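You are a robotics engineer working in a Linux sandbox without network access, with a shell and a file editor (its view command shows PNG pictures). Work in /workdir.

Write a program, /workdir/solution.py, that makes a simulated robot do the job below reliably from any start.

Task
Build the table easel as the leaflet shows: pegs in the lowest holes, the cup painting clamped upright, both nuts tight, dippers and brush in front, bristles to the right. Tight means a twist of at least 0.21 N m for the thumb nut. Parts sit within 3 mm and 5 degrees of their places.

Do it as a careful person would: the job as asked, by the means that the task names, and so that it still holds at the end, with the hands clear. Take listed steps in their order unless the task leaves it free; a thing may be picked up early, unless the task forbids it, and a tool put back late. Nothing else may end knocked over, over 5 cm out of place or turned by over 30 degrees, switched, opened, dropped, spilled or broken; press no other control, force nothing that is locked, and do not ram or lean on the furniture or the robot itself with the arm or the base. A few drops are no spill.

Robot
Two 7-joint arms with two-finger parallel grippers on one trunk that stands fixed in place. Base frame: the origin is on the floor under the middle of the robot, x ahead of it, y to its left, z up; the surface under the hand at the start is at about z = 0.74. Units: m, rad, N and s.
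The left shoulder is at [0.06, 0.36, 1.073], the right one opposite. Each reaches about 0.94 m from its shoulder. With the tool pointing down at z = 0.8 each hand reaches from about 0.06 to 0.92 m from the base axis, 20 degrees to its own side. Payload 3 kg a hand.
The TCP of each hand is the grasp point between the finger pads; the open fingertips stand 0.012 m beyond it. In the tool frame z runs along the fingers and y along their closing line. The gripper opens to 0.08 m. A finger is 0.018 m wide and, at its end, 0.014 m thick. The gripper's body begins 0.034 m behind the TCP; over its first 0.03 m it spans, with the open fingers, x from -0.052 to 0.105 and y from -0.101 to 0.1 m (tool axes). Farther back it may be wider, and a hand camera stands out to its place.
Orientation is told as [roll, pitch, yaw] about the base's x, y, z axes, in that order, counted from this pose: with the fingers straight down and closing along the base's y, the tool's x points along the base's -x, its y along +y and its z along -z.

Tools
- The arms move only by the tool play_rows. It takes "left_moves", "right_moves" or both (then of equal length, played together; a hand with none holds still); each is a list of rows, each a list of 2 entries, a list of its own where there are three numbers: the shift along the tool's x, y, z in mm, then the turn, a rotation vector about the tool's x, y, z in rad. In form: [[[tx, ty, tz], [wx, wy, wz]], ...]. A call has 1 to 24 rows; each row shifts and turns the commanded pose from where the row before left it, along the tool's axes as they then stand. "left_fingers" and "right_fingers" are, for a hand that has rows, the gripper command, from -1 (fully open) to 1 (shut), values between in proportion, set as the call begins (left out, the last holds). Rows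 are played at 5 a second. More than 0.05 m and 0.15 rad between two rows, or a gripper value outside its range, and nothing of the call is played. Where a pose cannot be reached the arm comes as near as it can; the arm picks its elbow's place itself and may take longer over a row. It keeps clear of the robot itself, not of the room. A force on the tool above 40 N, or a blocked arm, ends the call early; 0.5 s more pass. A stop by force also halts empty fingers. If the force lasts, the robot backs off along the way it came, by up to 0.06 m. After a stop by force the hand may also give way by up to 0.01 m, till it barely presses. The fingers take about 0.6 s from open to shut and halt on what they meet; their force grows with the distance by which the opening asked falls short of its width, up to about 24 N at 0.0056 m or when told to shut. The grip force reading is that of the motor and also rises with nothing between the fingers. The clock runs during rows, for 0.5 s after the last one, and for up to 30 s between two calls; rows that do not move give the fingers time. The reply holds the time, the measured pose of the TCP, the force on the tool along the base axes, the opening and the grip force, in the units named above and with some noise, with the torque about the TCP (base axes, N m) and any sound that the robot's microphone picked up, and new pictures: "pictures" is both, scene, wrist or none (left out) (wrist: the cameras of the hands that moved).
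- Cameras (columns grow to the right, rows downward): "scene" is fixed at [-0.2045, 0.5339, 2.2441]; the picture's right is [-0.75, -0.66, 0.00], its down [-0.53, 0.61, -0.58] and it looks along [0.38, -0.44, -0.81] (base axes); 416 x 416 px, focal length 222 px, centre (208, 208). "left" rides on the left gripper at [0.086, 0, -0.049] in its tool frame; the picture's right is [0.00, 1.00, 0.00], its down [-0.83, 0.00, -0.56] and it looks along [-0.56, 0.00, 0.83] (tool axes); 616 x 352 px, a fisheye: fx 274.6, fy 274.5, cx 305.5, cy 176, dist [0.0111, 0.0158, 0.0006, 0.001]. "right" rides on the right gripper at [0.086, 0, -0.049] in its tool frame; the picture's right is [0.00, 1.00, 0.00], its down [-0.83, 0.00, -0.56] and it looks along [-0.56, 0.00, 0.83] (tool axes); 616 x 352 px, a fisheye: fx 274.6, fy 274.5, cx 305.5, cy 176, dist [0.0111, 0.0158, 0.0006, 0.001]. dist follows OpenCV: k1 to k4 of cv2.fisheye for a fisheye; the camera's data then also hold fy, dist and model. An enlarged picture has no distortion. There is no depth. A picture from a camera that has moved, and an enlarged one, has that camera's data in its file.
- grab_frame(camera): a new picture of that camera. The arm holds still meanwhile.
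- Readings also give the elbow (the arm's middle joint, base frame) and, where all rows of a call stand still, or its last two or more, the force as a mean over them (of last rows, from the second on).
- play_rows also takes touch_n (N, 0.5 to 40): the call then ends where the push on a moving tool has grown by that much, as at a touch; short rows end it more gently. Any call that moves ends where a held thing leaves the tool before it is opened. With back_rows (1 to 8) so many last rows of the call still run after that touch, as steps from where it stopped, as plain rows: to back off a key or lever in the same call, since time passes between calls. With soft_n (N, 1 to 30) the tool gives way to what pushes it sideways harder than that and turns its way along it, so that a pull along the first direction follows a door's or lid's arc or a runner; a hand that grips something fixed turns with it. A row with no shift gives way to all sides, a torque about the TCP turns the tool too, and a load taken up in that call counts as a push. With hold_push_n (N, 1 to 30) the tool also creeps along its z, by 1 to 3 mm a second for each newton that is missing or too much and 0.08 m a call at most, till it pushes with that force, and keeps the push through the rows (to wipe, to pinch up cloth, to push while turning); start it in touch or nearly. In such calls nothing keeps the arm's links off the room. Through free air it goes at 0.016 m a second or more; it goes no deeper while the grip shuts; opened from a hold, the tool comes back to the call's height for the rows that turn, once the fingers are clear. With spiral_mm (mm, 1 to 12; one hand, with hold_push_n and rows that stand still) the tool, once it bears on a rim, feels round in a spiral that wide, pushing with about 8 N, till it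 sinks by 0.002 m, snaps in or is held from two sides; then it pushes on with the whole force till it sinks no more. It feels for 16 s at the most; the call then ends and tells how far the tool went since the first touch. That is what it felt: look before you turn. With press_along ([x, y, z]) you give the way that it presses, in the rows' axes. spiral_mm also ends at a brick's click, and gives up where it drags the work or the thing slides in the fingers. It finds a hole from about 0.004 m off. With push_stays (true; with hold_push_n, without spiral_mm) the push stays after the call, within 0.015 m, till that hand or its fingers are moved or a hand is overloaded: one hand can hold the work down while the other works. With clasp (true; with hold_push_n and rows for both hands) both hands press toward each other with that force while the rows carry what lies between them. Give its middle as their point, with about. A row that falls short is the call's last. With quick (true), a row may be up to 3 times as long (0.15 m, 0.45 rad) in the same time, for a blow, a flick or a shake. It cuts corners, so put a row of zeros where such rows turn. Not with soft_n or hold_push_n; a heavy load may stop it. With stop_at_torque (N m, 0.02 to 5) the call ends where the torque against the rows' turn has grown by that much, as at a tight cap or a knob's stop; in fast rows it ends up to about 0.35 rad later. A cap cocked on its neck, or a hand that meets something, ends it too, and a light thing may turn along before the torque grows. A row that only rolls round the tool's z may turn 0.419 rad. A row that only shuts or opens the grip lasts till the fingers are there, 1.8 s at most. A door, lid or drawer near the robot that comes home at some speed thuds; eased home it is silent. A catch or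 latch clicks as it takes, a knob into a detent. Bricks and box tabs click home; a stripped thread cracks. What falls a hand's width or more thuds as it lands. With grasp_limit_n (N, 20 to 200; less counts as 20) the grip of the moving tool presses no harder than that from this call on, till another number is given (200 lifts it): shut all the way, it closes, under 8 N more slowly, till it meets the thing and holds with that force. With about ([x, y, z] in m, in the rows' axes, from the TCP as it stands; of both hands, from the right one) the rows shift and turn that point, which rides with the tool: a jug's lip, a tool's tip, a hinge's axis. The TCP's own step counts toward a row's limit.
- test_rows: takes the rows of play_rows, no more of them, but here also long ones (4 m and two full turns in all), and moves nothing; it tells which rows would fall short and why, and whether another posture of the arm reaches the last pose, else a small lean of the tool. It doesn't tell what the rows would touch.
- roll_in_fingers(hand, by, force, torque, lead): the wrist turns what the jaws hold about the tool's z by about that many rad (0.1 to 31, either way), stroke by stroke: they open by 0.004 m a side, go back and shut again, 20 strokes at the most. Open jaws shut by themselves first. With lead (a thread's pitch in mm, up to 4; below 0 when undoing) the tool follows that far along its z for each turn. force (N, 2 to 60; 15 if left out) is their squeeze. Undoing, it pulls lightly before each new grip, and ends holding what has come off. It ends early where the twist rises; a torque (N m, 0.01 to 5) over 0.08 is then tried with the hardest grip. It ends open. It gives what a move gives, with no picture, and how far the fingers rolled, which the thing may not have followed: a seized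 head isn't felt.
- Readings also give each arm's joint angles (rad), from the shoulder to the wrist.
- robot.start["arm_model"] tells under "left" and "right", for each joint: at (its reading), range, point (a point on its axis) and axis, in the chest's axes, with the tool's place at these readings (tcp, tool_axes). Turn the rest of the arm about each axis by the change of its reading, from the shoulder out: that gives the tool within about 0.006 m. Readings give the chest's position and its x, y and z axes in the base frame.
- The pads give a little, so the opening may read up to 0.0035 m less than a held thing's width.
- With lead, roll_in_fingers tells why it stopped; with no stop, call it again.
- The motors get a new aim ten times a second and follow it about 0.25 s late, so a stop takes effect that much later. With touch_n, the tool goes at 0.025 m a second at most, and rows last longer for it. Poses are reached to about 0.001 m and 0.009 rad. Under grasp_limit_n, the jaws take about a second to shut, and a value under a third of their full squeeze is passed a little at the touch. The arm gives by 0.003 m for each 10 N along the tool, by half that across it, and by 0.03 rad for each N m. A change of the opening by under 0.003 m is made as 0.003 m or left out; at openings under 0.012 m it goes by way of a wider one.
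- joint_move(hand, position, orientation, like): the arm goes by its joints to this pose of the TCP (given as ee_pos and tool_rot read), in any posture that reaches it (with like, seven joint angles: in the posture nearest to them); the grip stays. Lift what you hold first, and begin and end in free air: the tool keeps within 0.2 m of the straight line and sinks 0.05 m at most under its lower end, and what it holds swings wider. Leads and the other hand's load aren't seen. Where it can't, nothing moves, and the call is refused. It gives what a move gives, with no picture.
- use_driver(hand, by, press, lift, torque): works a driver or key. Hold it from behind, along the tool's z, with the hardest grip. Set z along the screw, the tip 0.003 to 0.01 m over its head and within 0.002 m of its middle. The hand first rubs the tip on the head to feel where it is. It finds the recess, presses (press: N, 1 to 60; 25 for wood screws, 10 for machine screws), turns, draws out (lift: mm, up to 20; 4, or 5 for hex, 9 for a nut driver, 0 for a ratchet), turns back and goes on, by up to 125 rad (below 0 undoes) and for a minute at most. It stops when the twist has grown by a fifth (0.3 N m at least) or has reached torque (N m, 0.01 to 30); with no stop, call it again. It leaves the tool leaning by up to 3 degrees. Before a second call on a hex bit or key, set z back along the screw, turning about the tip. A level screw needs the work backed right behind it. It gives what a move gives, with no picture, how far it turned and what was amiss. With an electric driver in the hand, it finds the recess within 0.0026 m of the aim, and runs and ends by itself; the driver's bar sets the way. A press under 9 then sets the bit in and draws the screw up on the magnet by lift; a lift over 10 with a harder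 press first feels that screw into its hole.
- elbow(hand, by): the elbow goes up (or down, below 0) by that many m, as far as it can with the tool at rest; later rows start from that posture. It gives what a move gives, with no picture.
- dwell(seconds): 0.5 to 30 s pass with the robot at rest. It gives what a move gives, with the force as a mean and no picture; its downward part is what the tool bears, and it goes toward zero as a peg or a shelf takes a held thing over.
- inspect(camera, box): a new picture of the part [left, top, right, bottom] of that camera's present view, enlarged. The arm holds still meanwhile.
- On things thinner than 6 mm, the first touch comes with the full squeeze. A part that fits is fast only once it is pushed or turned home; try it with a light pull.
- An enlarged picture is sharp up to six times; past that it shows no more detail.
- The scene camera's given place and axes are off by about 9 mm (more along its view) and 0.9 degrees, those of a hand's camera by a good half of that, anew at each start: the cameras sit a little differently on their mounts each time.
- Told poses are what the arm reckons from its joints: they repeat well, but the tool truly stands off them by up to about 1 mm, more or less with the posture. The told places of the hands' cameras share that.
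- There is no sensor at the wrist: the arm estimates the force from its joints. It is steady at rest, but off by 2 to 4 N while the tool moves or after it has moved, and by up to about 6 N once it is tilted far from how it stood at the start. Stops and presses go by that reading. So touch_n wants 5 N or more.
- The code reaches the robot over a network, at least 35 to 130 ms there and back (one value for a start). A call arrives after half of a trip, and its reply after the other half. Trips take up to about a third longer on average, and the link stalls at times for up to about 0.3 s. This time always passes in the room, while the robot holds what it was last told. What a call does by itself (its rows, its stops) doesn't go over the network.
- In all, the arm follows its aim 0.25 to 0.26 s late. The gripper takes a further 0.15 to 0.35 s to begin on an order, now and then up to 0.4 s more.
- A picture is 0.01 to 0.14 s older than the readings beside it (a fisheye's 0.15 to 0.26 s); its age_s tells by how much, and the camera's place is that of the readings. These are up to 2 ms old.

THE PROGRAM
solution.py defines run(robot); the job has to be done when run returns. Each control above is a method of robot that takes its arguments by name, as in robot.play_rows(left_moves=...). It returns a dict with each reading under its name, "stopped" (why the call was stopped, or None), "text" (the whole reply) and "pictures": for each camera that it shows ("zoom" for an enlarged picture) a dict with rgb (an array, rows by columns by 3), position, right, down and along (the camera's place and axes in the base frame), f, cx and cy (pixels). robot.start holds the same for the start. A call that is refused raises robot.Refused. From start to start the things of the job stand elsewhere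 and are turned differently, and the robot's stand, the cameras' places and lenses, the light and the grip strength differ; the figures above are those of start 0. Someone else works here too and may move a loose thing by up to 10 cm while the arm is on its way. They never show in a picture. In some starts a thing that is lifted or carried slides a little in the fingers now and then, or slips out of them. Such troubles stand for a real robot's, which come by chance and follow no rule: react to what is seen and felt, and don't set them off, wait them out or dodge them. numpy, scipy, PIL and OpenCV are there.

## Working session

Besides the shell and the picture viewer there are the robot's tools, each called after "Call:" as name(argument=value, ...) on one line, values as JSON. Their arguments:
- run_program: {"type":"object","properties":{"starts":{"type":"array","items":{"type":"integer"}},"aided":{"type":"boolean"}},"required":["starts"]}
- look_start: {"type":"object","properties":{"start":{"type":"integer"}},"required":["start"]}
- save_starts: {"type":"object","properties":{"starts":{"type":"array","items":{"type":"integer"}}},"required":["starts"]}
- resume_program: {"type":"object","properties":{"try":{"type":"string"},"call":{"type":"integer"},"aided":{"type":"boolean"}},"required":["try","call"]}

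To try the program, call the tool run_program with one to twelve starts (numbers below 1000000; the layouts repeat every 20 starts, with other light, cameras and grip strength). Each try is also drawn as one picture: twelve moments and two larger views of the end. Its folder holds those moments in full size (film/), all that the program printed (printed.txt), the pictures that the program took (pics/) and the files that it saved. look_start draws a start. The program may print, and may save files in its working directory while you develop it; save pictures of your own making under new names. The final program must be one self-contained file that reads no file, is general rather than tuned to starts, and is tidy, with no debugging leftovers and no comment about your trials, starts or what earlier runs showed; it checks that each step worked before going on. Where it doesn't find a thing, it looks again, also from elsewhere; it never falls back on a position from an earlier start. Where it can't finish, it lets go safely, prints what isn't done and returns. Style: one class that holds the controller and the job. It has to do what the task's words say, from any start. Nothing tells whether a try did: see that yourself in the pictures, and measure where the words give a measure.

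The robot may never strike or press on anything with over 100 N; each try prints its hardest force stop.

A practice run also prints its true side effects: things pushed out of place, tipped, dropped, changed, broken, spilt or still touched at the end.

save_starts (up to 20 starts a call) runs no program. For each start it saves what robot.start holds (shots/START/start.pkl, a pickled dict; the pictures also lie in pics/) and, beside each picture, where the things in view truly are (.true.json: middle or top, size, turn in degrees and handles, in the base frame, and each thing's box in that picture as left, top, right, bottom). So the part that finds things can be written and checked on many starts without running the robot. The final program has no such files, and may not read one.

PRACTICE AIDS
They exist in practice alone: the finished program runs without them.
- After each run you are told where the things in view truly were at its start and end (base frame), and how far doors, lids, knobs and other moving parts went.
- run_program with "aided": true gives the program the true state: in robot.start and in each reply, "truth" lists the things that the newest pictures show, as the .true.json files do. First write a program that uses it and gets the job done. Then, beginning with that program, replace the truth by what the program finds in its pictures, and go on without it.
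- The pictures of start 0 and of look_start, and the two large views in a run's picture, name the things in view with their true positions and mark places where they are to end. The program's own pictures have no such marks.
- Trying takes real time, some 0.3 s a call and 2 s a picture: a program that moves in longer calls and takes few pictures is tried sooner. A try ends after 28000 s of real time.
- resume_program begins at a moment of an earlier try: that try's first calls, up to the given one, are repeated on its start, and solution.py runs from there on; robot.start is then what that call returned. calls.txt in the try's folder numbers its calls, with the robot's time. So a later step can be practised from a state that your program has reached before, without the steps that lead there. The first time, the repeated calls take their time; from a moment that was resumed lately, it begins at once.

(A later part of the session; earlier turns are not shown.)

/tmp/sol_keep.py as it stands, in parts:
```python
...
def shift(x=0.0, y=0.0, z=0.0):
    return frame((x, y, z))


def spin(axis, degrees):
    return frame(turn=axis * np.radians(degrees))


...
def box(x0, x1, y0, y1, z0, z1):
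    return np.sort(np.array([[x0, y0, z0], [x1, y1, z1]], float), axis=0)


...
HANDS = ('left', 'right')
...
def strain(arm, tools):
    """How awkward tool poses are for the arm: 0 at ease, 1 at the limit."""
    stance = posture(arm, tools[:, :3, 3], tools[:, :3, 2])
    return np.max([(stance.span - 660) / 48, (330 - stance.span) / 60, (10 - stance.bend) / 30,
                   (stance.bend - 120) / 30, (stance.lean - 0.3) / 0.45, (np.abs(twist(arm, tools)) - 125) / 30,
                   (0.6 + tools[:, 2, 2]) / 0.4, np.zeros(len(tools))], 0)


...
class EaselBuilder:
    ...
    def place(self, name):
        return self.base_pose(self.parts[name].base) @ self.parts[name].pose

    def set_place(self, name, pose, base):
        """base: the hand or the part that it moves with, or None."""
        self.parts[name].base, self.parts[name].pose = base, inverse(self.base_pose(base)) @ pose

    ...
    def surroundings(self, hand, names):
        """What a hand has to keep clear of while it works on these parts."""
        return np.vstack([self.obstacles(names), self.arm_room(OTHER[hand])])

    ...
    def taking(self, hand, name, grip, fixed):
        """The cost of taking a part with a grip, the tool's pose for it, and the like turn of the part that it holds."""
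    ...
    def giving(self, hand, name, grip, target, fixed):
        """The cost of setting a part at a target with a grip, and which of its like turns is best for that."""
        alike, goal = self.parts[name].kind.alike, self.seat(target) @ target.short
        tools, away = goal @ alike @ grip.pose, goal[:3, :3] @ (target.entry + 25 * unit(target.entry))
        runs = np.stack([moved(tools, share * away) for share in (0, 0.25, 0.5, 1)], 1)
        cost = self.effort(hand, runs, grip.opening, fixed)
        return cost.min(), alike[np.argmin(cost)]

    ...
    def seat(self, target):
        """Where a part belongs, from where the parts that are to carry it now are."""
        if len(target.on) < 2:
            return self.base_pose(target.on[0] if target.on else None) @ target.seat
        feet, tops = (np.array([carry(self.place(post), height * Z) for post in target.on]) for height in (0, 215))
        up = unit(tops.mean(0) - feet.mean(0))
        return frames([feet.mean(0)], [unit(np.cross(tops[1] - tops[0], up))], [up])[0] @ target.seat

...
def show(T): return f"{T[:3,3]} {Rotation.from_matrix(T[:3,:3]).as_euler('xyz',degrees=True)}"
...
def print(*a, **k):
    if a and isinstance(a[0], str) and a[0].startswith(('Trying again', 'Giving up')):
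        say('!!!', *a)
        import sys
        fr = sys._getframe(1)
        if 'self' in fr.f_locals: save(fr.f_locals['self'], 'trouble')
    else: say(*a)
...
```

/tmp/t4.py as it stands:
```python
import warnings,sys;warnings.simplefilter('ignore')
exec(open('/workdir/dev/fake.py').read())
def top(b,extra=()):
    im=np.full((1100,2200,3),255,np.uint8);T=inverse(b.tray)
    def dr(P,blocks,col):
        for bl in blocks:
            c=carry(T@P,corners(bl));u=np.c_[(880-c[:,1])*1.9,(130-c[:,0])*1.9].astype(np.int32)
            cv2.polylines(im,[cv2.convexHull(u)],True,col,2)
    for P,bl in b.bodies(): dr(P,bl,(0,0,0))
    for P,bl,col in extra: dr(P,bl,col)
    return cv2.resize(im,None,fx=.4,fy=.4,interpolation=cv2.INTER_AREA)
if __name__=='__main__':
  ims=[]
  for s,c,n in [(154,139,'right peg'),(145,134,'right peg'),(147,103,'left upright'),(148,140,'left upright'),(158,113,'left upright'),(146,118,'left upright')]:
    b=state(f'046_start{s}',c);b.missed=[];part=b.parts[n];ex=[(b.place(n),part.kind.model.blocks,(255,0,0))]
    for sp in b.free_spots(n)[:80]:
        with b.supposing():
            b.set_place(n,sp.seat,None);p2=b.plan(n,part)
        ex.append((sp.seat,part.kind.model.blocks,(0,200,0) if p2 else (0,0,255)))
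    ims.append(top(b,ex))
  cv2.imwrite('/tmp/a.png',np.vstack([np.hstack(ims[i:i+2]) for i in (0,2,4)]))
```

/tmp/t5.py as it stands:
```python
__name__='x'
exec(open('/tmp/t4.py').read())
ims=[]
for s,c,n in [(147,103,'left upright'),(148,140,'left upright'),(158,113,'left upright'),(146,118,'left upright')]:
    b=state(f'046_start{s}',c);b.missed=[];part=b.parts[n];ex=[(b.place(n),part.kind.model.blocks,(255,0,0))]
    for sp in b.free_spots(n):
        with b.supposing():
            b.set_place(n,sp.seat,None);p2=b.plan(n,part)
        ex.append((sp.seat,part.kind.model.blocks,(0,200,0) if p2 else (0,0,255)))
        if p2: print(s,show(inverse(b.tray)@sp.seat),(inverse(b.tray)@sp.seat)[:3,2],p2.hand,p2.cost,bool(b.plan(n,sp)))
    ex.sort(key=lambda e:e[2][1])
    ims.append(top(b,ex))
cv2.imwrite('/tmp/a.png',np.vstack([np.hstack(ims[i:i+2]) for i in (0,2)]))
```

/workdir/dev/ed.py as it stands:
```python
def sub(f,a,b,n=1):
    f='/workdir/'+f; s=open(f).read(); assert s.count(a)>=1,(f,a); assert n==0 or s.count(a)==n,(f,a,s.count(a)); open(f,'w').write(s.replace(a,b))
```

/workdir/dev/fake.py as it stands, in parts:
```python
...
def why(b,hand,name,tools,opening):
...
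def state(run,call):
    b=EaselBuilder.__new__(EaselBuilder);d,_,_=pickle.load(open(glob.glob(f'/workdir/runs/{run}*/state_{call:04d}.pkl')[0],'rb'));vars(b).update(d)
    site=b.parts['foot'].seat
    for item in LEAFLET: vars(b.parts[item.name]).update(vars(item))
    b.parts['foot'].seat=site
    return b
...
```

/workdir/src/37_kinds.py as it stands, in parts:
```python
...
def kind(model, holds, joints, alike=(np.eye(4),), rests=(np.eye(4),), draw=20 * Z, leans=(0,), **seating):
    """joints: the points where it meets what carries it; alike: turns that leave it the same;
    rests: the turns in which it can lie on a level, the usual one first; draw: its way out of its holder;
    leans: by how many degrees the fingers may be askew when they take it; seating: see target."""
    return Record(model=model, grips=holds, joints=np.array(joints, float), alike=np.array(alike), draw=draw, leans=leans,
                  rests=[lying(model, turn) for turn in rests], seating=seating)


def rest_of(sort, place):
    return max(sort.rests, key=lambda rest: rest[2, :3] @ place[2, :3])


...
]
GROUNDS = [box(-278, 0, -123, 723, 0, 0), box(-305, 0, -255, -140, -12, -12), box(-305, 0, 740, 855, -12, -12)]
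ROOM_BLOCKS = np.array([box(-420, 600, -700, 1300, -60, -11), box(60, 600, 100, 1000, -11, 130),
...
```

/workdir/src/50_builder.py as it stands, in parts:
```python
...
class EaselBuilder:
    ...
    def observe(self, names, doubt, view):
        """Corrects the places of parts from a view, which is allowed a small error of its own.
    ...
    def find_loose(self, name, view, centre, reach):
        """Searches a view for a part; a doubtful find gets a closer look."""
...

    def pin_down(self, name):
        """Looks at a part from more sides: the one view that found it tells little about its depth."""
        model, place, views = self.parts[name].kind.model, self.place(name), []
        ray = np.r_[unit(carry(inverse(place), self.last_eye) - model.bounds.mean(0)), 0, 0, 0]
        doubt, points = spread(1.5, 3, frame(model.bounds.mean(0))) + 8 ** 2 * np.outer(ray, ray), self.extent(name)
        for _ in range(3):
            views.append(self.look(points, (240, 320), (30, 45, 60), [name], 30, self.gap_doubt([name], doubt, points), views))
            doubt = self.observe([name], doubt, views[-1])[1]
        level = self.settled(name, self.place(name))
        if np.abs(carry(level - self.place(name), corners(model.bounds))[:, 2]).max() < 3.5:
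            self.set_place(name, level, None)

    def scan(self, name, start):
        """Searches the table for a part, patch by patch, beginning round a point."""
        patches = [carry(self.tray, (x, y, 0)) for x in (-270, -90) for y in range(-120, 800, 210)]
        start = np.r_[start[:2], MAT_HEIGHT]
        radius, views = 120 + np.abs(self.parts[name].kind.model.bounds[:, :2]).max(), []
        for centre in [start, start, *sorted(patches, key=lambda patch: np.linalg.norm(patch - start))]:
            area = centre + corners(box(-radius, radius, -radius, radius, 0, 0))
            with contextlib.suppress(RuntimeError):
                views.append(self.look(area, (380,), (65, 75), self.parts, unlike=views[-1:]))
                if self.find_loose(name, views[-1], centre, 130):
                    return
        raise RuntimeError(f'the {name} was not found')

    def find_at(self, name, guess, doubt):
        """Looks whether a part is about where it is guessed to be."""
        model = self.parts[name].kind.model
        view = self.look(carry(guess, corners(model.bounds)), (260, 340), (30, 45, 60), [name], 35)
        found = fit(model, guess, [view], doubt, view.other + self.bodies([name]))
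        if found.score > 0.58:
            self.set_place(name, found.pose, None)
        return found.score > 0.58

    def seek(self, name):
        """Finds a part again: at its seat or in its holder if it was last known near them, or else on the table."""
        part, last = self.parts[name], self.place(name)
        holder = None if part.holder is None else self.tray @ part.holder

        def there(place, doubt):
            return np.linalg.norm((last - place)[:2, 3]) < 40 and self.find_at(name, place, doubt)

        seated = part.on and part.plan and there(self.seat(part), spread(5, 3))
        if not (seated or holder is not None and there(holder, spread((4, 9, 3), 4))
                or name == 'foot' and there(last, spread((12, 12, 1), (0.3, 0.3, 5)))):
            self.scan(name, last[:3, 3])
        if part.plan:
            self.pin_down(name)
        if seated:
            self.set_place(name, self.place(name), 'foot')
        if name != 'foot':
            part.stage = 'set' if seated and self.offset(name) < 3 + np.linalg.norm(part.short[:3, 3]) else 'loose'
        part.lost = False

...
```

View /tmp/a.png

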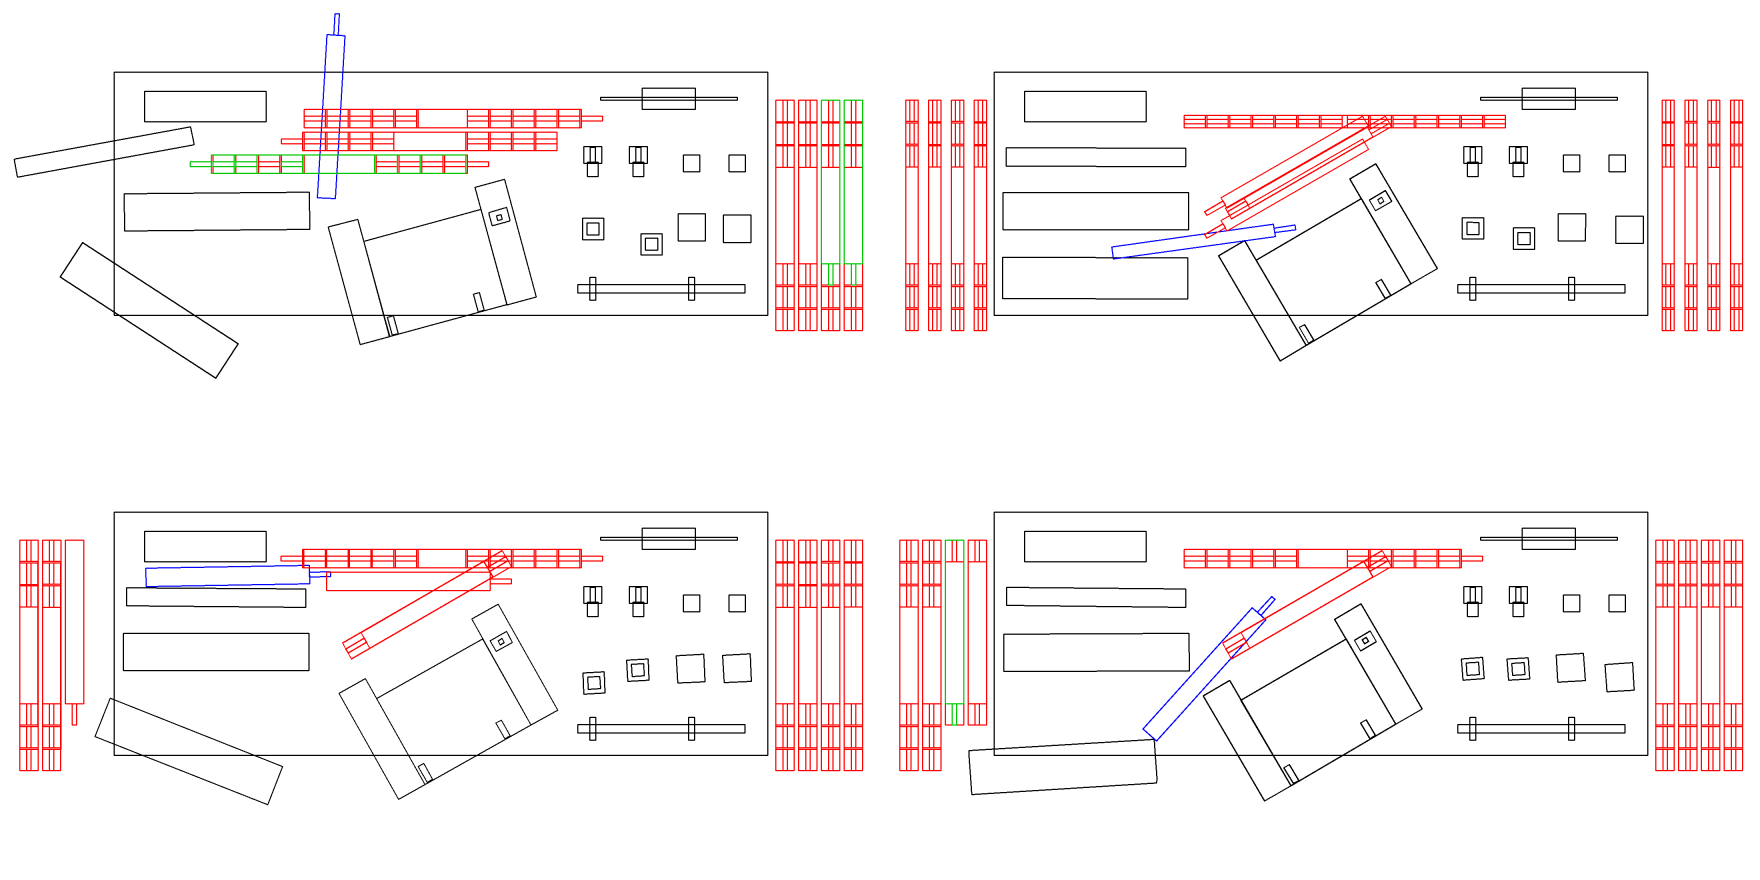

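```bash
cd /workdir; cat > /tmp/t6.py <<'P'
__name__='x'
exec(open('/tmp/t4.py').read())
for s,c,n in [(148,140,'left upright'),(158,113,'left upright'),(146,118,'left upright')]:
    b=state(f'046_start{s}',c);b.missed=[];part=b.parts[n];rest=rest_of(part.kind,b.place(n))
    print(s,show(b.tray),show(part.kind.rests[0]),show(rest))
    for y in (790,-190):
      for yaw in range(0,360,90):
        P=b.tray@shift(-150,y,-12)@spin(Z,yaw)@rest
        if P[0,2]>-0.5: continue
        b.set_place(n,P,None);print(y)
        for hand in HANDS:
            fixed=b.surroundings(hand,[n]);arm=b.arms[hand]
            for g in part.kind.grips:
                if g.cost>=30 or g.opening-g.width<8: continue
                tools=b.place(n)@part.kind.alike@g.pose;t=tools[np.argmin(tools[:,2,2])]
                if t[2,2]>-0.1: continue
                c=b.taking(hand,n,g,fixed)[0];m,turn=b.giving(hand,n,g,part,fixed)
                if strain(arm,t[None])[0]>1.8: continue
                print(f'  {hand} w{g.width} d{g.depth} dir',t[:3,2],f'take {c:.0f} give {m:.0f}',why(b,hand,n,t[None],g.opening),'| give',[why(b,hand,n,(b.seat(part)@a@g.pose)[None],g.opening) for a in part.kind.alike])
P
python3 /tmp/t6.py | cut -c1-330
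```

```text
148 [ 887.6  -254.08  752.  ] [0.   0.   0.04] [  0.  121.5   8. ] [ 90. -90.   0.] [  0.  121.5  12. ] [90.  0.  0.]
790
  left w16 d7 dir [ 0.64  0.   -0.77] take inf give 3 strain 1.28 [(-4.1, 'body1', 'ledge'), (1.4, 'fing', 'room'), (1.4, 'fing', 'room'), (8.0, 'body1', 'room')] | give ['strain 1.05 []', 'strain 0.66 []']
  left w16 d7 dir [ 0.71  0.   -0.71] take inf give 2 strain 1.53 [(-7.9, 'body1', 'ledge'), (1.1, 'fing', 'room'), (1.1, 'fing', 'room'), (8.0, 'body1', 'room')] | give ['strain 1.13 []', 'strain 0.53 []']
  left w16 d7 dir [ 0.57  0.   -0.82] take inf give 6 strain 1.03 [(-0.5, 'body1', 'ledge'), (1.7, 'fing', 'room'), (1.7, 'fing', 'room'), (8.0, 'body1', 'room')] | give ['strain 1.29 []', 'strain 0.96 []']
  left w16 d7 dir [ 0.77  0.   -0.64] take inf give 1 strain 1.77 [(-10.9, 'body1', 'ledge'), (0.1, 'disc', 'room'), (0.9, 'fing', 'room'), (0.9, 'fing', 'room')] | give ['strain 1.20 []', 'strain 0.41 []']
  left w16 d7 dir [ 0.5   0.   -0.87] take 16 give inf strain 0.89 [(2.2, 'fing', 'room'), (2.2, 'fing', 'room'), (3.0, 'body1', 'ledge'), (8.0, 'body1', 'room')] | give ["strain 1.59 [(-2.9, 'wrist1', 'right upright')]", 'strain 1.31 []']
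-190
  right w16 d7 dir [ 0.64  0.   -0.77] take inf give inf strain 1.41 [(-2.1, 'body1', 'brush'), (1.4, 'fing', 'room'), (1.4, 'fing', 'room')] | give ['strain 1.03 []', 'strain 1.65 []']
  right w16 d7 dir [ 0.71  0.   -0.71] take inf give 5 strain 1.66 [(-3.5, 'body1', 'brush'), (1.1, 'fing', 'room'), (1.1, 'fing', 'room')] | give ['strain 0.90 []', 'strain 1.52 []']
  right w16 d7 dir [ 0.57  0.   -0.82] take inf give inf strain 1.16 [(0.5, 'body1', 'brush'), (1.7, 'fing', 'room'), (1.7, 'fing', 'room')] | give ['strain 1.15 []', 'strain 1.80 []']
  right w16 d7 dir [ 0.5   0.   -0.87] take 14 give inf strain 0.90 [(2.2, 'fing', 'room'), (2.2, 'fing', 'room'), (4.0, 'body1', 'brush')] | give ["strain 1.25 [(-0.8, 'wrist1', 'right upright')]", 'strain 1.96 []']
158 [ 846.66 -263.02  752.  ] [ 0.    0.   -2.69] [  0.  121.5   8. ] [ 90. -90.   0.] [  0.  121.5   8. ] [ 90. -90.   0.]
790
  left w24 d0.0 dir [ 0.71 -0.03 -0.71] take inf give 1 strain 1.57 [(-17.6, 'body1', 'ledge'), (-10.9, 'fing', 'ledge'), (-7.8, 'fing', 'room'), (-7.8, 'fing', 'room')] | give ['strain 0.68 []', 'strain 0.32 []']
  left w24 d0.0 dir [ 0.64 -0.03 -0.77] take inf give 2 strain 1.32 [(-14.2, 'body1', 'ledge'), (-10.3, 'fing', 'ledge'), (-8.0, 'fing', 'room'), (-8.0, 'fing', 'room')] | give ['strain 0.81 []', 'strain 0.39 []']
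  left w24 d0.0 dir [ 0.57 -0.03 -0.82] take inf give 3 strain 1.08 [(-11.0, 'body1', 'ledge'), (-9.7, 'fing', 'ledge'), (-8.0, 'fing', 'room'), (-8.0, 'fing', 'room')] | give ['strain 0.93 []', 'strain 0.48 []']
  left w24 d11 dir [ 0.64 -0.03 -0.77] take inf give 2 strain 1.27 [(-6.0, 'body1', 'ledge'), (-5.9, 'fing', 'ledge'), (0.4, 'fing', 'room'), (0.4, 'fing', 'room')] | give ['strain 0.83 []', 'strain 0.38 []']
  left w24 d11 dir [ 0.71 -0.03 -0.71] take inf give 1 strain 1.52 [(-10.0, 'body1', 'ledge'), (-7.3, 'fing', 'ledge'), (-0.1, 'fing', 'room'), (-0.1, 'fing', 'room')] | give ['strain 0.69 []', 'strain 0.31 []']
  left w24 d11 dir [ 0.57 -0.03 -0.82] take inf give 4 strain 1.02 [(-4.3, 'fing', 'ledge'), (-2.1, 'body1', 'ledge'), (1.0, 'fing', 'room'), (1.0, 'fing', 'room')] | give ['strain 0.95 []', 'strain 0.62 []']
  left w24 d11 dir [ 0.5  -0.02 -0.87] take inf give inf strain 0.99 [(-2.9, 'fing', 'ledge'), (1.6, 'body1', 'ledge'), (1.6, 'fing', 'room'), (1.6, 'fing', 'room')] | give ['strain 1.05 []', 'strain 0.91 []']
-190
  right w24 d0.0 dir [ 0.64 -0.03 -0.77] take inf give 3 strain 1.71 [(-8.0, 'fing', 'room'), (-8.0, 'fing', 'room'), (-2.5, 'body1', 'brush'), (8.5, 'body1', 'tray')] | give ['strain 0.71 []', 'strain 4.22 []']
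  right w24 d0.0 dir [ 0.57 -0.03 -0.82] take inf give 6 strain 1.45 [(-8.0, 'fing', 'room'), (-8.0, 'fing', 'room'), (-2.0, 'body1', 'brush')] | give ['strain 0.96 []', 'strain 4.55 []']
  right w24 d11 dir [ 0.64 -0.03 -0.77] take inf give 4 strain 1.65 [(-1.1, 'body1', 'brush'), (0.4, 'fing', 'room'), (0.4, 'fing', 'room')] | give ['strain 0.76 []', 'strain 4.37 []']
  right w24 d11 dir [ 0.57 -0.03 -0.82] take inf give inf strain 1.39 [(0.4, 'body1', 'brush'), (1.0, 'fing', 'room'), (1.0, 'fing', 'room')] | give ['strain 1.02 []', 'strain 4.72 []']
  right w24 d11 dir [ 0.5  -0.02 -0.87] take inf give inf strain 1.12 [(1.6, 'fing', 'room'), (1.6, 'fing', 'room'), (3.5, 'body1', 'brush')] | give ['strain 1.27 []', 'strain 5.04 []']
146 [ 862.93 -333.33  752.  ] [ 0.    0.   -3.68] [  0.  121.5   8. ] [ 90. -90.   0.] [  0.  121.5   8. ] [ 90. -90.   0.]
790
  left w24 d0.0 dir [ 0.71 -0.05 -0.71] take inf give 3 strain 1.56 [(-7.8, 'fing', 'room'), (-7.8, 'fing', 'room'), (-4.3, 'body1', 'ledge'), (-3.0, 'body2', 'ledge')] | give ['strain 0.73 []', 'strain 0.58 []']
  left w24 d0.0 dir [ 0.76 -0.05 -0.64] take inf give 2 strain 1.79 [(-9.2, 'body1', 'ledge'), (-8.1, 'body2', 'ledge'), (-7.6, 'fing', 'room'), (-7.6, 'fing', 'room')] | give ['strain 0.59 []', 'strain 0.31 []']
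  left w24 d0.0 dir [ 0.64 -0.04 -0.77] take inf give 5 strain 1.31 [(-8.0, 'fing', 'room'), (-8.0, 'fing', 'room'), (0.5, 'body1', 'ledge'), (1.7, 'body2', 'ledge')] | give ['strain 0.86 []', 'strain 0.86 []']
  left w24 d0.0 dir [ 0.57 -0.04 -0.82] take inf give 6 strain 1.07 [(-8.0, 'fing', 'room'), (-8.0, 'fing', 'room'), (5.2, 'body1', 'ledge'), (6.1, 'body2', 'ledge')] | give ['strain 0.97 []', 'strain 1.13 []']
  left w24 d11 dir [ 0.64 -0.04 -0.77] take inf give 5 strain 1.26 [(0.4, 'fing', 'room'), (0.4, 'fing', 'room'), (7.8, 'body2', 'ledge'), (8.0, 'body1', 'room')] | give ['strain 0.87 []', 'strain 0.98 []']
  left w24 d11 dir [ 0.71 -0.05 -0.71] take inf give 4 strain 1.51 [(-0.1, 'fing', 'room'), (-0.1, 'fing', 'room'), (2.6, 'body2', 'ledge'), (6.3, 'body1', 'ledge')] | give ['strain 0.73 []', 'strain 0.69 []']
  left w24 d11 dir [ 0.57 -0.04 -0.82] take inf give 6 strain 1.01 [(1.0, 'fing', 'room'), (1.0, 'fing', 'room'), (8.0, 'body1', 'room'), (8.0, 'body2', 'room')] | give ['strain 0.99 []', 'strain 1.26 []']
  left w24 d11 dir [ 0.5  -0.03 -0.87] take 8 give inf strain 0.80 [(1.6, 'fing', 'room'), (1.6, 'fing', 'room'), (8.0, 'body1', 'room'), (8.0, 'body2', 'room')] | give ['strain 1.09 []', 'strain 1.54 []']
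-190
  right w24 d0.0 dir [ 0.64 -0.04 -0.77] take inf give 4 strain 1.57 [(-8.0, 'fing', 'room'), (-8.0, 'fing', 'room'), (-2.5, 'body1', 'brush'), (8.5, 'body1', 'tray')] | give ['strain 0.79 []', 'strain 4.01 []']
  right w24 d0.0 dir [ 0.57 -0.04 -0.82] take inf give inf strain 1.31 [(-8.0, 'fing', 'room'), (-8.0, 'fing', 'room'), (-2.0, 'body1', 'brush')] | give ['strain 1.04 []', 'strain 4.34 []']
  right w24 d11 dir [ 0.64 -0.04 -0.77] take inf give 4 strain 1.51 [(-1.1, 'body1', 'brush'), (0.4, 'fing', 'room'), (0.4, 'fing', 'room')] | give ['strain 0.84 []', 'strain 4.17 []']
  right w24 d11 dir [ 0.71 -0.05 -0.71] take inf give 2 strain 1.76 [(-2.4, 'body1', 'brush'), (-0.1, 'fing', 'room'), (-0.1, 'fing', 'room')] | give ['strain 0.58 []', 'strain 3.80 []']
  right w24 d11 dir [ 0.57 -0.04 -0.82] take inf give inf strain 1.25 [(0.4, 'body1', 'brush'), (1.0, 'fing', 'room'), (1.0, 'fing', 'room')] | give ['strain 1.10 []', 'strain 4.51 []']
  right w24 d11 dir [ 0.5  -0.03 -0.87] take 16 give inf strain 0.99 [(1.6, 'fing', 'room'), (1.6, 'fing', 'room'), (3.5, 'body1', 'brush')] | give ['strain 1.34 []', 'strain 4.84 []']
```

```bash
cd /workdir; python3 - <<'P'
exec(open('/workdir/dev/ed.py').read())
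sub('src/37_kinds.py','GROUNDS = [box(-278, 0, -123, 723, 0, 0), box(-305, 0, -255, -140, -12, -12), box(-305, 0, 740, 855, -12, -12)]','GROUNDS = [box(-278, 28, -123, 723, 0, 0), box(-290, 48, -255, -145, -12, -12), box(-290, 48, 745, 855, -12, -12)]')
P
python3 /tmp/t5.py; grep -n "upright\|detect\|SEEK\|sought\|!!!" runs/046_start157/log.txt | sed -n '/SEEK/,$p' | cut -c1-200 | head -60
```

```text
147 [-86. 387.   8.] [-90. -90.   0.] [0. 1. 0.] left 35.13948613336549 True
147 [-86. 357.   8.] [-90. -90.   0.] [0. 1. 0.] left 37.42878993784145 False
147 [-86. 327.   8.] [-90. -90.   0.] [0. 1. 0.] left 40.016433937721175 False
147 [-86. 267.   8.] [-90. -90.   0.] [0. 1. 0.] left 33.58088016527739 False
147 [  13. -183.   -4.] [ -0. -90.   0.] [-1.  0.  0.] right 32.33551912592395 False
147 [  13. -213.   -4.] [ -0. -90.   0.] [-1.  0.  0.] right 31.894097800323298 False
147 [  43. -213.   -4.] [ -0. -90.   0.] [-1.  0.  0.] right 34.09858066431044 False
147 [ -17. -243.   -4.] [ -0. -90.   0.] [-1.  0.  0.] right 32.6377613272678 False
147 [  13. -243.   -4.] [ -0. -90.   0.] [-1.  0.  0.] right 31.37756033161272 False
147 [  43. -243.   -4.] [ -0. -90.   0.] [-1.  0.  0.] right 31.09064769540065 False
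148 [ 43. 783.   0.] [ 90.   0. -90.] [-1.  0.  0.] left 28.56090369257234 False
158 [ 43. 787.  -4.] [ -0. -90.   0.] [-1.  0.  0.] left 32.339638712090945 False
146 [-17. 787.  -4.] [ -0. -90.   0.] [-1.  0.  0.] left 34.88587891875447 True
146 [ 13. 787.  -4.] [ -0. -90.   0.] [-1.  0.  0.] left 33.59696395797674 True
146 [ 43. 787.  -4.] [ -0. -90.   0.] [-1.  0.  0.] left 32.49929358036388 True
76:[41] SEEK foot [676.21 -33.07 751.91] [ -0.02  -0.02 -13.38]
80:[45]    detect [0.76 0.46 0.33 0.32 0.3  0.23]
84:[45]    sought foot loose [757.14 -44.74 752.  ] [  0.     0.   -10.16]
109:[62] TAKE right upright left 7.6 [887.26 253.9  956.  ] [  0.   -50.    -0.54] opening 40
113:[65]    obs right upright [888.29 253.1  755.83] [-0.09 -0.26 -0.75]
118:[69] PUT right upright
125:[75]    obs right upright [734.99 -83.54 792.33] [-0.23  0.99 14.97]
131:[78]    obs right upright [734.8  -83.44 792.42] [-0.23  0.97 14.98]
134:[78]    INHAND right upright [ 0.3   0.07 -0.5   0.02  0.7  -0.09]
149:[91]    obs right upright [736.8  -82.44 754.6 ] [-0.09  0.48 14.67]
152:[91] === STATE right upright robot time 176.4 real 371
153:[91] TAKE left upright left 1.3 [888.21 353.89 956.  ] [  0.   -40.    -0.54] opening 40
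157:[94]    obs left upright [888.04 353.79 756.11] [-0.1  -0.13 -0.63]
162:[98] PUT left upright
164:[100] DROP left upright [823.86 252.39 815.73] [-0.31  4.29  2.98] tray [-73.39 557.89  63.73] [-0.31  4.29  3.52]
166:[103] !!! Trying again: the left upright slipped out of the fingers.
168:[103] SEEK left upright [823.96 252.29 815.63] [-0.31  4.29  2.98]
171:[107]    detect [0.15 0.15 0.14 0.13 0.13 0.09]
172:[107]    detect [0.37 0.35 0.34 0.34 0.33 0.32]
175:[107]    detect [0.34 0.32 0.2  0.19 0.19 0.18]
178:[107]    detect [0.38 0.34 0.34 0.32 0.31 0.31]
179:[107]    detect [0.37 0.36 0.36 0.36 0.36 0.35]
182:[107]    detect [0.46 0.43 0.42 0.41 0.41 0.4 ]
185:[107]    detect [0.17 0.15 0.12 0.11 0.1  0.09]
186:[107]    detect [0.43 0.38 0.36 0.32 0.32 0.25]
189:[107]    detect [0.39 0.33 0.32 0.29 0.27 0.22]
193:[109]    detect [0.22 0.17 0.17 0.16 0.16 0.11]
194:[109]    detect [0.38 0.35 0.33 0.33 0.33 0.26]
197:[109]    detect [0.55 0.5  0.46 0.43 0.41 0.26]
200:[109]    detect [0.47 0.42 0.4  0.39 0.39 0.35]
201:[109]    detect [0.41 0.39 0.38 0.38 0.37 0.36]
204:[109]    detect [0.55 0.54 0.54 0.5  0.49 0.49]
207:[109]    detect [0.28 0.24 0.2  0.19 0.17 0.13]
208:[109]    detect [0.33 0.32 0.27 0.27 0.24 0.13]
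211:[109]    detect [0.55 0.42 0.29 0.29 0.25 0.25]
215:[111]    detect [0.2  0.18 0.17 0.16 0.16 0.15]
216:[111]    detect [0.41 0.37 0.36 0.35 0.25 0.12]
219:[111]    detect [0.46 0.34 0.31 0.28 0.26 0.19]
222:[111]    detect [0.23 0.23 0.22 0.2  0.19 0.19]
223:[111]    detect [0.41 0.41 0.4  0.4  0.39 0.37]
226:[111]    detect [0.5  0.48 0.48 0.43 0.42 0.4 ]
229:[111]    detect [0.18 0.17 0.16 0.15 0.14 0.13]
230:[111]    detect [0.38 0.3  0.29 0.29 0.24 0.2 ]
233:[111]    detect [0.43 0.28 0.25 0.22]
236:[111] found left upright NOT
238:[114]    detect [0.17 0.17 0.16 0.14 0.12 0.08]
239:[114]    detect [0.4  0.36 0.34 0.3  0.27 0.16]
242:[114]    detect [0.37 0.32 0.32 0.31 0.28 0.23]
245:[114]    detect [0.29 0.26 0.23 0.23 0.22 0.22]
246:[114]    detect [0.41 0.4  0.37 0.37 0.35 0.34]
249:[114]    detect [0.43 0.41 0.38 0.38 0.37 0.37]
252:[114]    detect [0.63 0.18 0.15 0.15 0.13 0.08]
253:[114]    detect [0.36 0.27 0.27 0.26 0.25 0.22]
256:[114]    detect [0.38 0.35 0.33 0.29 0.28 0.11]
260:[116]    detect [0.17 0.14 0.14 0.09 0.08 0.08]
261:[116]    detect [0.32 0.24 0.22 0.18 0.17 0.16]
264:[116]    detect [0.46 0.38 0.33 0.27 0.18 0.18]
267:[116]    detect [0.41 0.35 0.32 0.24 0.23 0.23]
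268:[116]    detect [0.35 0.33 0.29 0.29 0.28 0.28]
271:[116]    detect [0.46 0.45 0.44 0.36 0.33 0.31]
```

```bash
cd /workdir; python3 - <<'P'
exec(open('/workdir/dev/ed.py').read())
f='src/50_builder.py'
sub(f,'''    def pin_down(self, name):
        """Looks at a part from more sides: the one view that found it tells little about its depth."""
        model, place, views = self.parts[name].kind.model, self.place(name), []
''','''    def confirm(self, name):
        """A part that has been in the hand may lie anyhow, and the one view that found it tells little about its depth.
        Looks at it from more sides, and tells whether it is seen from there."""
        if not self.parts[name].plan:
            return True
        model, place, views, seen = self.parts[name].kind.model, self.place(name), [], 0
''')
sub(f,'''            doubt = self.observe([name], doubt, views[-1])[1]
        level''','''            names, doubt = self.observe([name], doubt, views[-1])
            seen += len(names)
        level''')
sub(f,'''            self.set_place(name, level, None)

''','''            self.set_place(name, level, None)
        return seen > 1

''')
sub(f,"if self.find_loose(name, views[-1], centre, 130):","if self.find_loose(name, views[-1], centre, 130) and self.confirm(name):")
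sub(f,'''            self.set_place(name, found.pose, None)
        return found.score > 0.58
''','''            self.set_place(name, found.pose, None)
        return found.score > 0.58 and self.confirm(name)
''')
sub(f,'''        if part.plan:
            self.pin_down(name)
''','')
P
for s in 141 143 144 145 146 147 148 152 154 155 157 158; do echo "== $s"; awk '/SEEK/{on=1} on&&/SEEK|sought|found|fit v/{print} /sought/{on=0}' runs/046_start$s/log.txt | grep -v "NOT" | cut -c1-110 | awk '/SEEK/{printf "\n%s %s %s: ",$1,$3,$4} /fit v/{printf "%s ",$6} /found/{printf "F "} /sought/{printf "ok"}' | head -12; echo; done
```

```text
== 141

[96] left upright: 0.47 0.38 0.44 0.44 0.49 0.47 F 0.78 0.81 0.82 ok
[106] left upright: 0.42 0.57 0.45 0.43 0.41 0.58 0.48 0.54 0.46 0.39 0.41 0.43 0.38 0.39 0.51 0.50 0.39 0.37 0.40 0.47 0.49 0.51 0.44 0.33 F 0.51 0.22 0.46 ok
[119] left upright: 0.56 0.39 0.40 0.42 0.41 0.41 0.56 0.50 0.56 0.44 0.23 0.66 0.37 0.46 0.49 0.44 0.49 0.46 0.58 0.51 0.42 0.43 0.47 0.41 0.51 0.41 0.51 0.53 0.50 0.52 0.46 0.54 0.49 0.53 0.51 0.47 F 0.23 0.33 0.14 ok
[135] left upright: 0.43 0.44 0.58 0.53 0.45 0.40 0.66 0.69 0.44 0.27 0.43 0.34 0.35 0.33 0.31 0.35 0.41 0.41 0.63 0.58 0.41 0.34 0.61 0.45 F 0.39 0.51 0.41 ok
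== 143

[131] right peg: 0.40 0.51 F 0.00 0.78 0.00 ok
[147] right peg: 0.61 0.28 0.32 0.32 ok
[168] foot [680.86: 0.89 0.87 0.87 0.89 ok
[179] right peg: 0.29 0.53 0.36 0.51 0.60 0.64 0.35 F 0.00 0.00 0.00 ok
[190] right peg: 0.67 0.45 0.63 0.63 0.68 0.45 F 0.54 0.71 0.84 ok
== 144

[126] right peg: 0.43 0.43 F 0.90 0.91 0.83 ok
[153] right peg: 0.47 0.57 0.48 0.47 0.44 0.50 F 0.53 0.89 0.81 ok
[162] right peg: 0.65 0.51 F 0.92 0.89 0.85 ok
[173] right peg: 0.61 0.43 F 0.85 0.87 0.93 ok
== 145

[124] right peg: 0.50 0.44 F 0.90 0.88 0.89 ok
[134] right peg: 0.57 0.54 F 0.86 0.94 0.88 ok
[147] right peg: 0.55 0.54 0.55 0.54 F 0.75 0.95 0.90 ok
[159] right peg: 0.55 0.59 F 0.89 0.98 0.89 ok
== 146

[105] left upright: 0.54 0.61 0.41 0.51 0.54 0.54 0.52 0.56 0.53 0.62 0.52 0.38 F 0.75 0.70 0.82 ok
[118] left upright: 0.51 0.55 0.53 0.54 0.53 0.55 0.53 0.54 0.55 0.61 0.53 0.59 0.42 0.52 0.34 0.36 0.42 0.42 0.46 0.36 0.42 0.52 0.36 0.40 F 0.76 0.75 0.74 ok
[131] left upright: 0.55 0.58 F 0.77 0.82 0.79 ok
[139] left upright: 0.51 0.53 F 0.75 0.80 0.77 ok
== 147

[93] left upright: 0.53 0.58 0.49 0.55 0.56 0.57 0.64 0.55 0.53 0.38 0.47 0.53 F 0.74 0.69 0.74 ok
[103] left upright: 0.44 0.35 0.47 0.48 0.45 0.45 0.59 0.47 0.45 0.50 0.43 0.44 F 0.31 0.27 0.47 ok
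[111] left upright: 0.52 0.58 0.44 0.54 0.43 0.43 0.56 0.53 0.42 0.51 0.50 0.46 0.46 0.59 0.44 0.56 0.46 0.44 0.50 0.44 0.46 0.40 0.33 0.34 F 0.68 0.73 0.72 ok
[122] left upright: 0.51 0.56 0.47 0.44 0.51 0.53 0.46 0.50 0.51 0.55 0.45 0.59 0.50 0.50 0.47 0.41 0.50 0.49 0.44 0.49 0.34 0.50 0.53 0.49 F 0.68 0.73 0.71 ok
== 148

[44] foot [661.81: 0.31 0.50 0.37 F 0.82 0.89 0.88 ok
[123] left upright: 0.51 0.35 0.51 0.61 0.51 0.51 0.49 0.51 0.51 0.42 0.55 0.49 0.48 0.43 0.66 0.66 0.51 0.49 0.67 0.62 0.50 0.51 0.58 0.61 0.47 0.58 0.55 0.45 0.48 0.40 0.64 0.69 0.58 0.39 0.52 0.54 0.33 0.38 0.38 0.42 0.38 0.38 0.38 0.38 0.33 0.33 0.41 0.39 F 0.90 0.68 0.77 ok
[140] left upright: 0.55 0.42 0.52 0.58 0.55 0.56 0.59 0.59 0.39 0.45 0.53 0.57 F 0.75 0.71 0.90 ok
[152] left upright: 0.52 0.52 0.69 0.67 F 0.63 0.73 0.63 ok
[180] left upright: 0.36 0.42 0.72 0.65 F 0.75 0.61 0.59 ok
== 152

[156] left peg: 0.40 0.49 0.50 0.46 0.43 0.47 0.43 0.44 0.37 0.46 F 0.80 0.85 0.87 ok
[174] left peg: 0.43 0.44 0.48 0.46 F 0.00 0.00 0.00 ok
[187] left peg: 0.50 0.56 0.53 0.53 F 0.00 0.00 0.00 ok
[197] left peg: 0.44 0.44 0.50 0.47 F 0.00 0.00 0.00 ok
== 154

[128] right peg: 0.44 0.59 F 0.88 0.90 0.82 ok
[139] right peg: 0.41 0.50 F 0.90 0.85 0.87 ok
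[150] right peg: 0.50 0.48 0.51 0.50 0.51 0.56 F 0.34 0.93 0.87 ok
[160] right peg: 0.47 0.52 F 0.88 0.91 0.92 ok
== 155

[159] left peg: 0.47 0.46 F 0.88 0.82 0.89 ok
[361] left washer: F 0.00 0.00 0.00 ok
[448] left nut: 0.45 0.46 F 0.82 0.67 0.60 ok
[459] left nut: 0.44 0.39 F 0.87 0.82 0.65 ok
[469] left nut: 0.54 0.30 F 0.81 0.75 0.72 ok
[480] left nut: 0.48 0.32 F 0.82 0.87 0.74 ok
[524] left dipper: 0.65 0.63 0.72 0.47 0.72 0.71 0.56 0.62 0.62 0.56 0.59 0.55 0.80 0.77 F 0.72 0.78 0.57 ok
[538] left dipper: 0.59 0.51 0.66 0.66 0.77 0.77 0.64 0.64 0.64 0.64 0.58 0.31 0.81 0.67 F 0.75 0.67 0.72 ok
[553] left dipper: 0.74 0.67 F 0.77 0.60 0.71 ok
[566] left dipper: 0.84 0.61 F 0.77 0.77 0.66 ok
[591] brush [: 0.67 0.73 F 0.88 0.72 0.71 ok
== 157

[41] foot [676.21: 0.21 0.47 0.35 F ok
[103] left upright: 0.37 0.56 0.37 0.28 0.37 0.37 0.46 0.47 0.45 0.37 0.43 0.33 0.57 0.56 0.49 0.50 0.50 0.48 0.44 0.55 0.51 0.51 0.50 0.34 0.51 0.54 0.40 0.37 0.51 0.49 0.44 0.45 0.36 0.35 0.43 0.34 0.53 0.36 0.42 0.53 0.51 0.53 0.45 0.55 0.34 0.38 0.39 0.41 0.29 0.29 0.42 0.38 0.30 0.27 0.40 0.41 0.31 0.24 0.47 0.26 0.56 0.30 0.40 0.48 0.45 0.56 0.47 0.46 0.59 0.32 0.48 0.37 0.47 0.49 0.46 0.40 0.53 0.53 0.52 0.39 0.42 0.41 0.46 0.48 0.51 0.40 0.35 0.53 0.53 0.51 0.58 0.66 0.40 0.41 0.39 0.65 0.45 0.50 0.61 0.62 0.47 0.46 0.63 0.63 0.57 0.58 0.63 0.61 0.43 0.50 0.49 0.53 0.38 0.42 0.68 0.68 0.54 0.41 0.53 0.55 0.39 0.31 0.40 0.41 0.33 0.29 0.27 0.36 0.29 0.31 0.34 0.33 0.32 0.28 0.46 0.28 0.32 0.27 0.54 0.36 0.28 0.24 0.44 0.34 0.35 0.35 0.13 0.36 0.36 0.37 0.48 0.51 0.38 0.32 0.33 0.33 0.25 0.32 0.31 0.35 0.32 0.29 0.59 0.52 0.20 0.33 0.30 0.31 0.42 0.44 0.41 0.49 0.43 0.36 0.52 0.55 0.42 0.34 0.60 0.37 0.29 0.33 0.37 0.35 0.35 0.33 0.37 0.31 0.34 0.34 0.45 0.41 F 0.31 0.16 0.20 ok
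[152] left upright: 0.33 0.40 0.44 0.37 0.41 0.36 0.54 0.29 0.32 0.38 0.46 0.45 0.44 0.43 0.41 0.43 0.57 0.47 0.43 0.35 0.42 0.39 0.42 0.36 0.33 0.38 0.44 0.47 0.40 0.37 0.28 0.50 0.26 0.30 0.43 0.40 0.35 0.35 0.51 0.48 0.31 0.37 0.53 0.53 0.43 0.35 0.49 0.56 0.39 0.44 0.40 0.33 0.45 0.33 0.33 0.38 0.34 0.33 0.39 0.39 0.43 0.32 0.61 0.69 0.45 0.43 0.52 0.61 0.42 0.41 0.57 0.54 0.32 0.24 0.50 0.45 0.27 0.28 0.54 0.52 0.33 0.30 0.40 0.61 0.38 0.37 0.54 0.51 0.41 0.40 0.45 0.52 0.38 0.39 0.49 0.52 0.28 0.15 0.56 0.33 0.30 0.29 0.56 0.50 0.26 0.14 0.57 0.47 0.22 0.17 0.37 0.24 0.32 0.28 0.49 0.41 0.20 0.23 0.45 0.28 0.41 0.38 0.48 0.47 0.40 0.41 0.52 0.46 0.38 0.31 0.51 0.51 0.37 0.33 0.55 0.29 0.37 0.34 0.53 0.52 0.40 0.27 0.54 0.56 0.52 0.44 0.59 0.46 0.42 0.41 0.52 0.52 0.44 0.43 0.56 0.63 0.40 0.44 0.46 0.48 0.53 0.54 0.70 0.54 0.50 0.47 0.55 0.62 F 0.35 0.10 0.32 ok
[198] left upright: 0.53 0.55 0.63 0.72 0.56 0.43 0.62 0.62 0.51 0.50 0.56 0.73 0.52 0.50 0.48 0.56 0.55 0.50 0.50 0.52 0.41 0.46 0.61 0.63 0.38 0.44 0.39 0.42 0.43 0.43 0.49 0.40 0.40 0.48 0.48 0.48 0.45 0.43 0.42 0.40 0.44 0.43 0.53 0.47 0.44 0.44 0.33 0.47 0.54 0.53 0.68 0.61 0.49 0.44 0.64 0.67 0.54 0.41 0.21 0.55 0.47 0.40 0.53 0.33 0.46 0.47 0.68 0.72 0.40 0.25 0.52 0.55 0.42 0.34 0.55 0.36 0.33 0.42 0.43 0.69 0.42 0.45 0.60 0.68 0.47 0.43 0.34 0.43 0.44 0.51 0.48 0.52 0.48 0.41 0.60 0.53 0.56 0.52 0.46 0.27 0.57 0.52 0.47 0.47 0.49 0.44 0.42 0.44 0.55 0.56 0.47 0.50 0.55 0.55 0.50 0.50 0.56 0.55 0.45 0.50 0.55 0.52 0.53 0.51 0.55 0.55 0.53 0.53 0.38 0.65 0.53 0.34 0.37 0.30 0.38 0.34 0.41 0.41 0.44 0.48 0.32 0.32 0.36 0.29 0.33 0.33 0.45 0.45 0.35 0.33 0.43 0.41 0.29 0.34 0.47 0.48 0.41 0.30 0.59 0.52 0.44 0.47 0.52 0.54 0.40 0.41 0.57 0.70 0.44 0.40 0.38 0.50 0.43 0.44 0.65 0.44 0.42 0.42 0.46 0.43 0.17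 0.29 0.30 0.53 0.30 0.22 0.56 0.39 0.30 0.17 0.67 0.33 0.29 0.11 0.43 0.35 0.30 0.30 0.42 0.44 0.13 0.30 0.37 0.23 0.33 0.31 0.50 0.50 0.39 0.34 0.59 0.33 0.30 0.39 0.49 0.49 0.25 0.27 0.52 0.49 0.25 0.34 0.47 0.41 0.25 0.14 0.46 0.42 0.38 0.36 0.49 0.51 0.38 0.40 0.49 0.54 0.42 0.37 0.48 0.51 F 
[240] left upright: 0.45 0.38 0.58 0.42 0.57 0.57 0.45 0.52 0.46 0.39 0.43 0.49 F 0.21 0.56 0.10 ok
== 158

[100] left upright: 0.39 0.41 0.70 0.54 0.40 0.39 0.64 0.57 0.38 0.39 0.70 0.49 0.40 0.46 0.32 0.43 0.40 0.40 0.48 0.45 0.40 0.41 0.42 0.38 F 0.67 0.77 0.78 ok
[113] left upright: 0.43 0.44 0.45 0.40 0.43 0.43 0.55 0.53 F 0.57 0.32 0.46 ok
[121] left upright: 0.42 0.45 0.37 0.36 0.42 0.42 0.51 0.46 0.42 0.49 0.44 0.49 0.47 0.59 0.64 0.66 0.46 0.43 0.65 0.49 0.29 0.47 0.68 0.39 F 0.65 0.10 0.10 ok
[131] left upright: 0.53 0.56 0.50 0.49 0.56 0.54 0.55 0.50 0.53 0.31 0.52 0.54 0.46 0.52 0.50 0.52 0.41 0.46 0.54 0.50 0.39 0.50 0.42 0.45 F 0.74 0.64 0.70 ok
```

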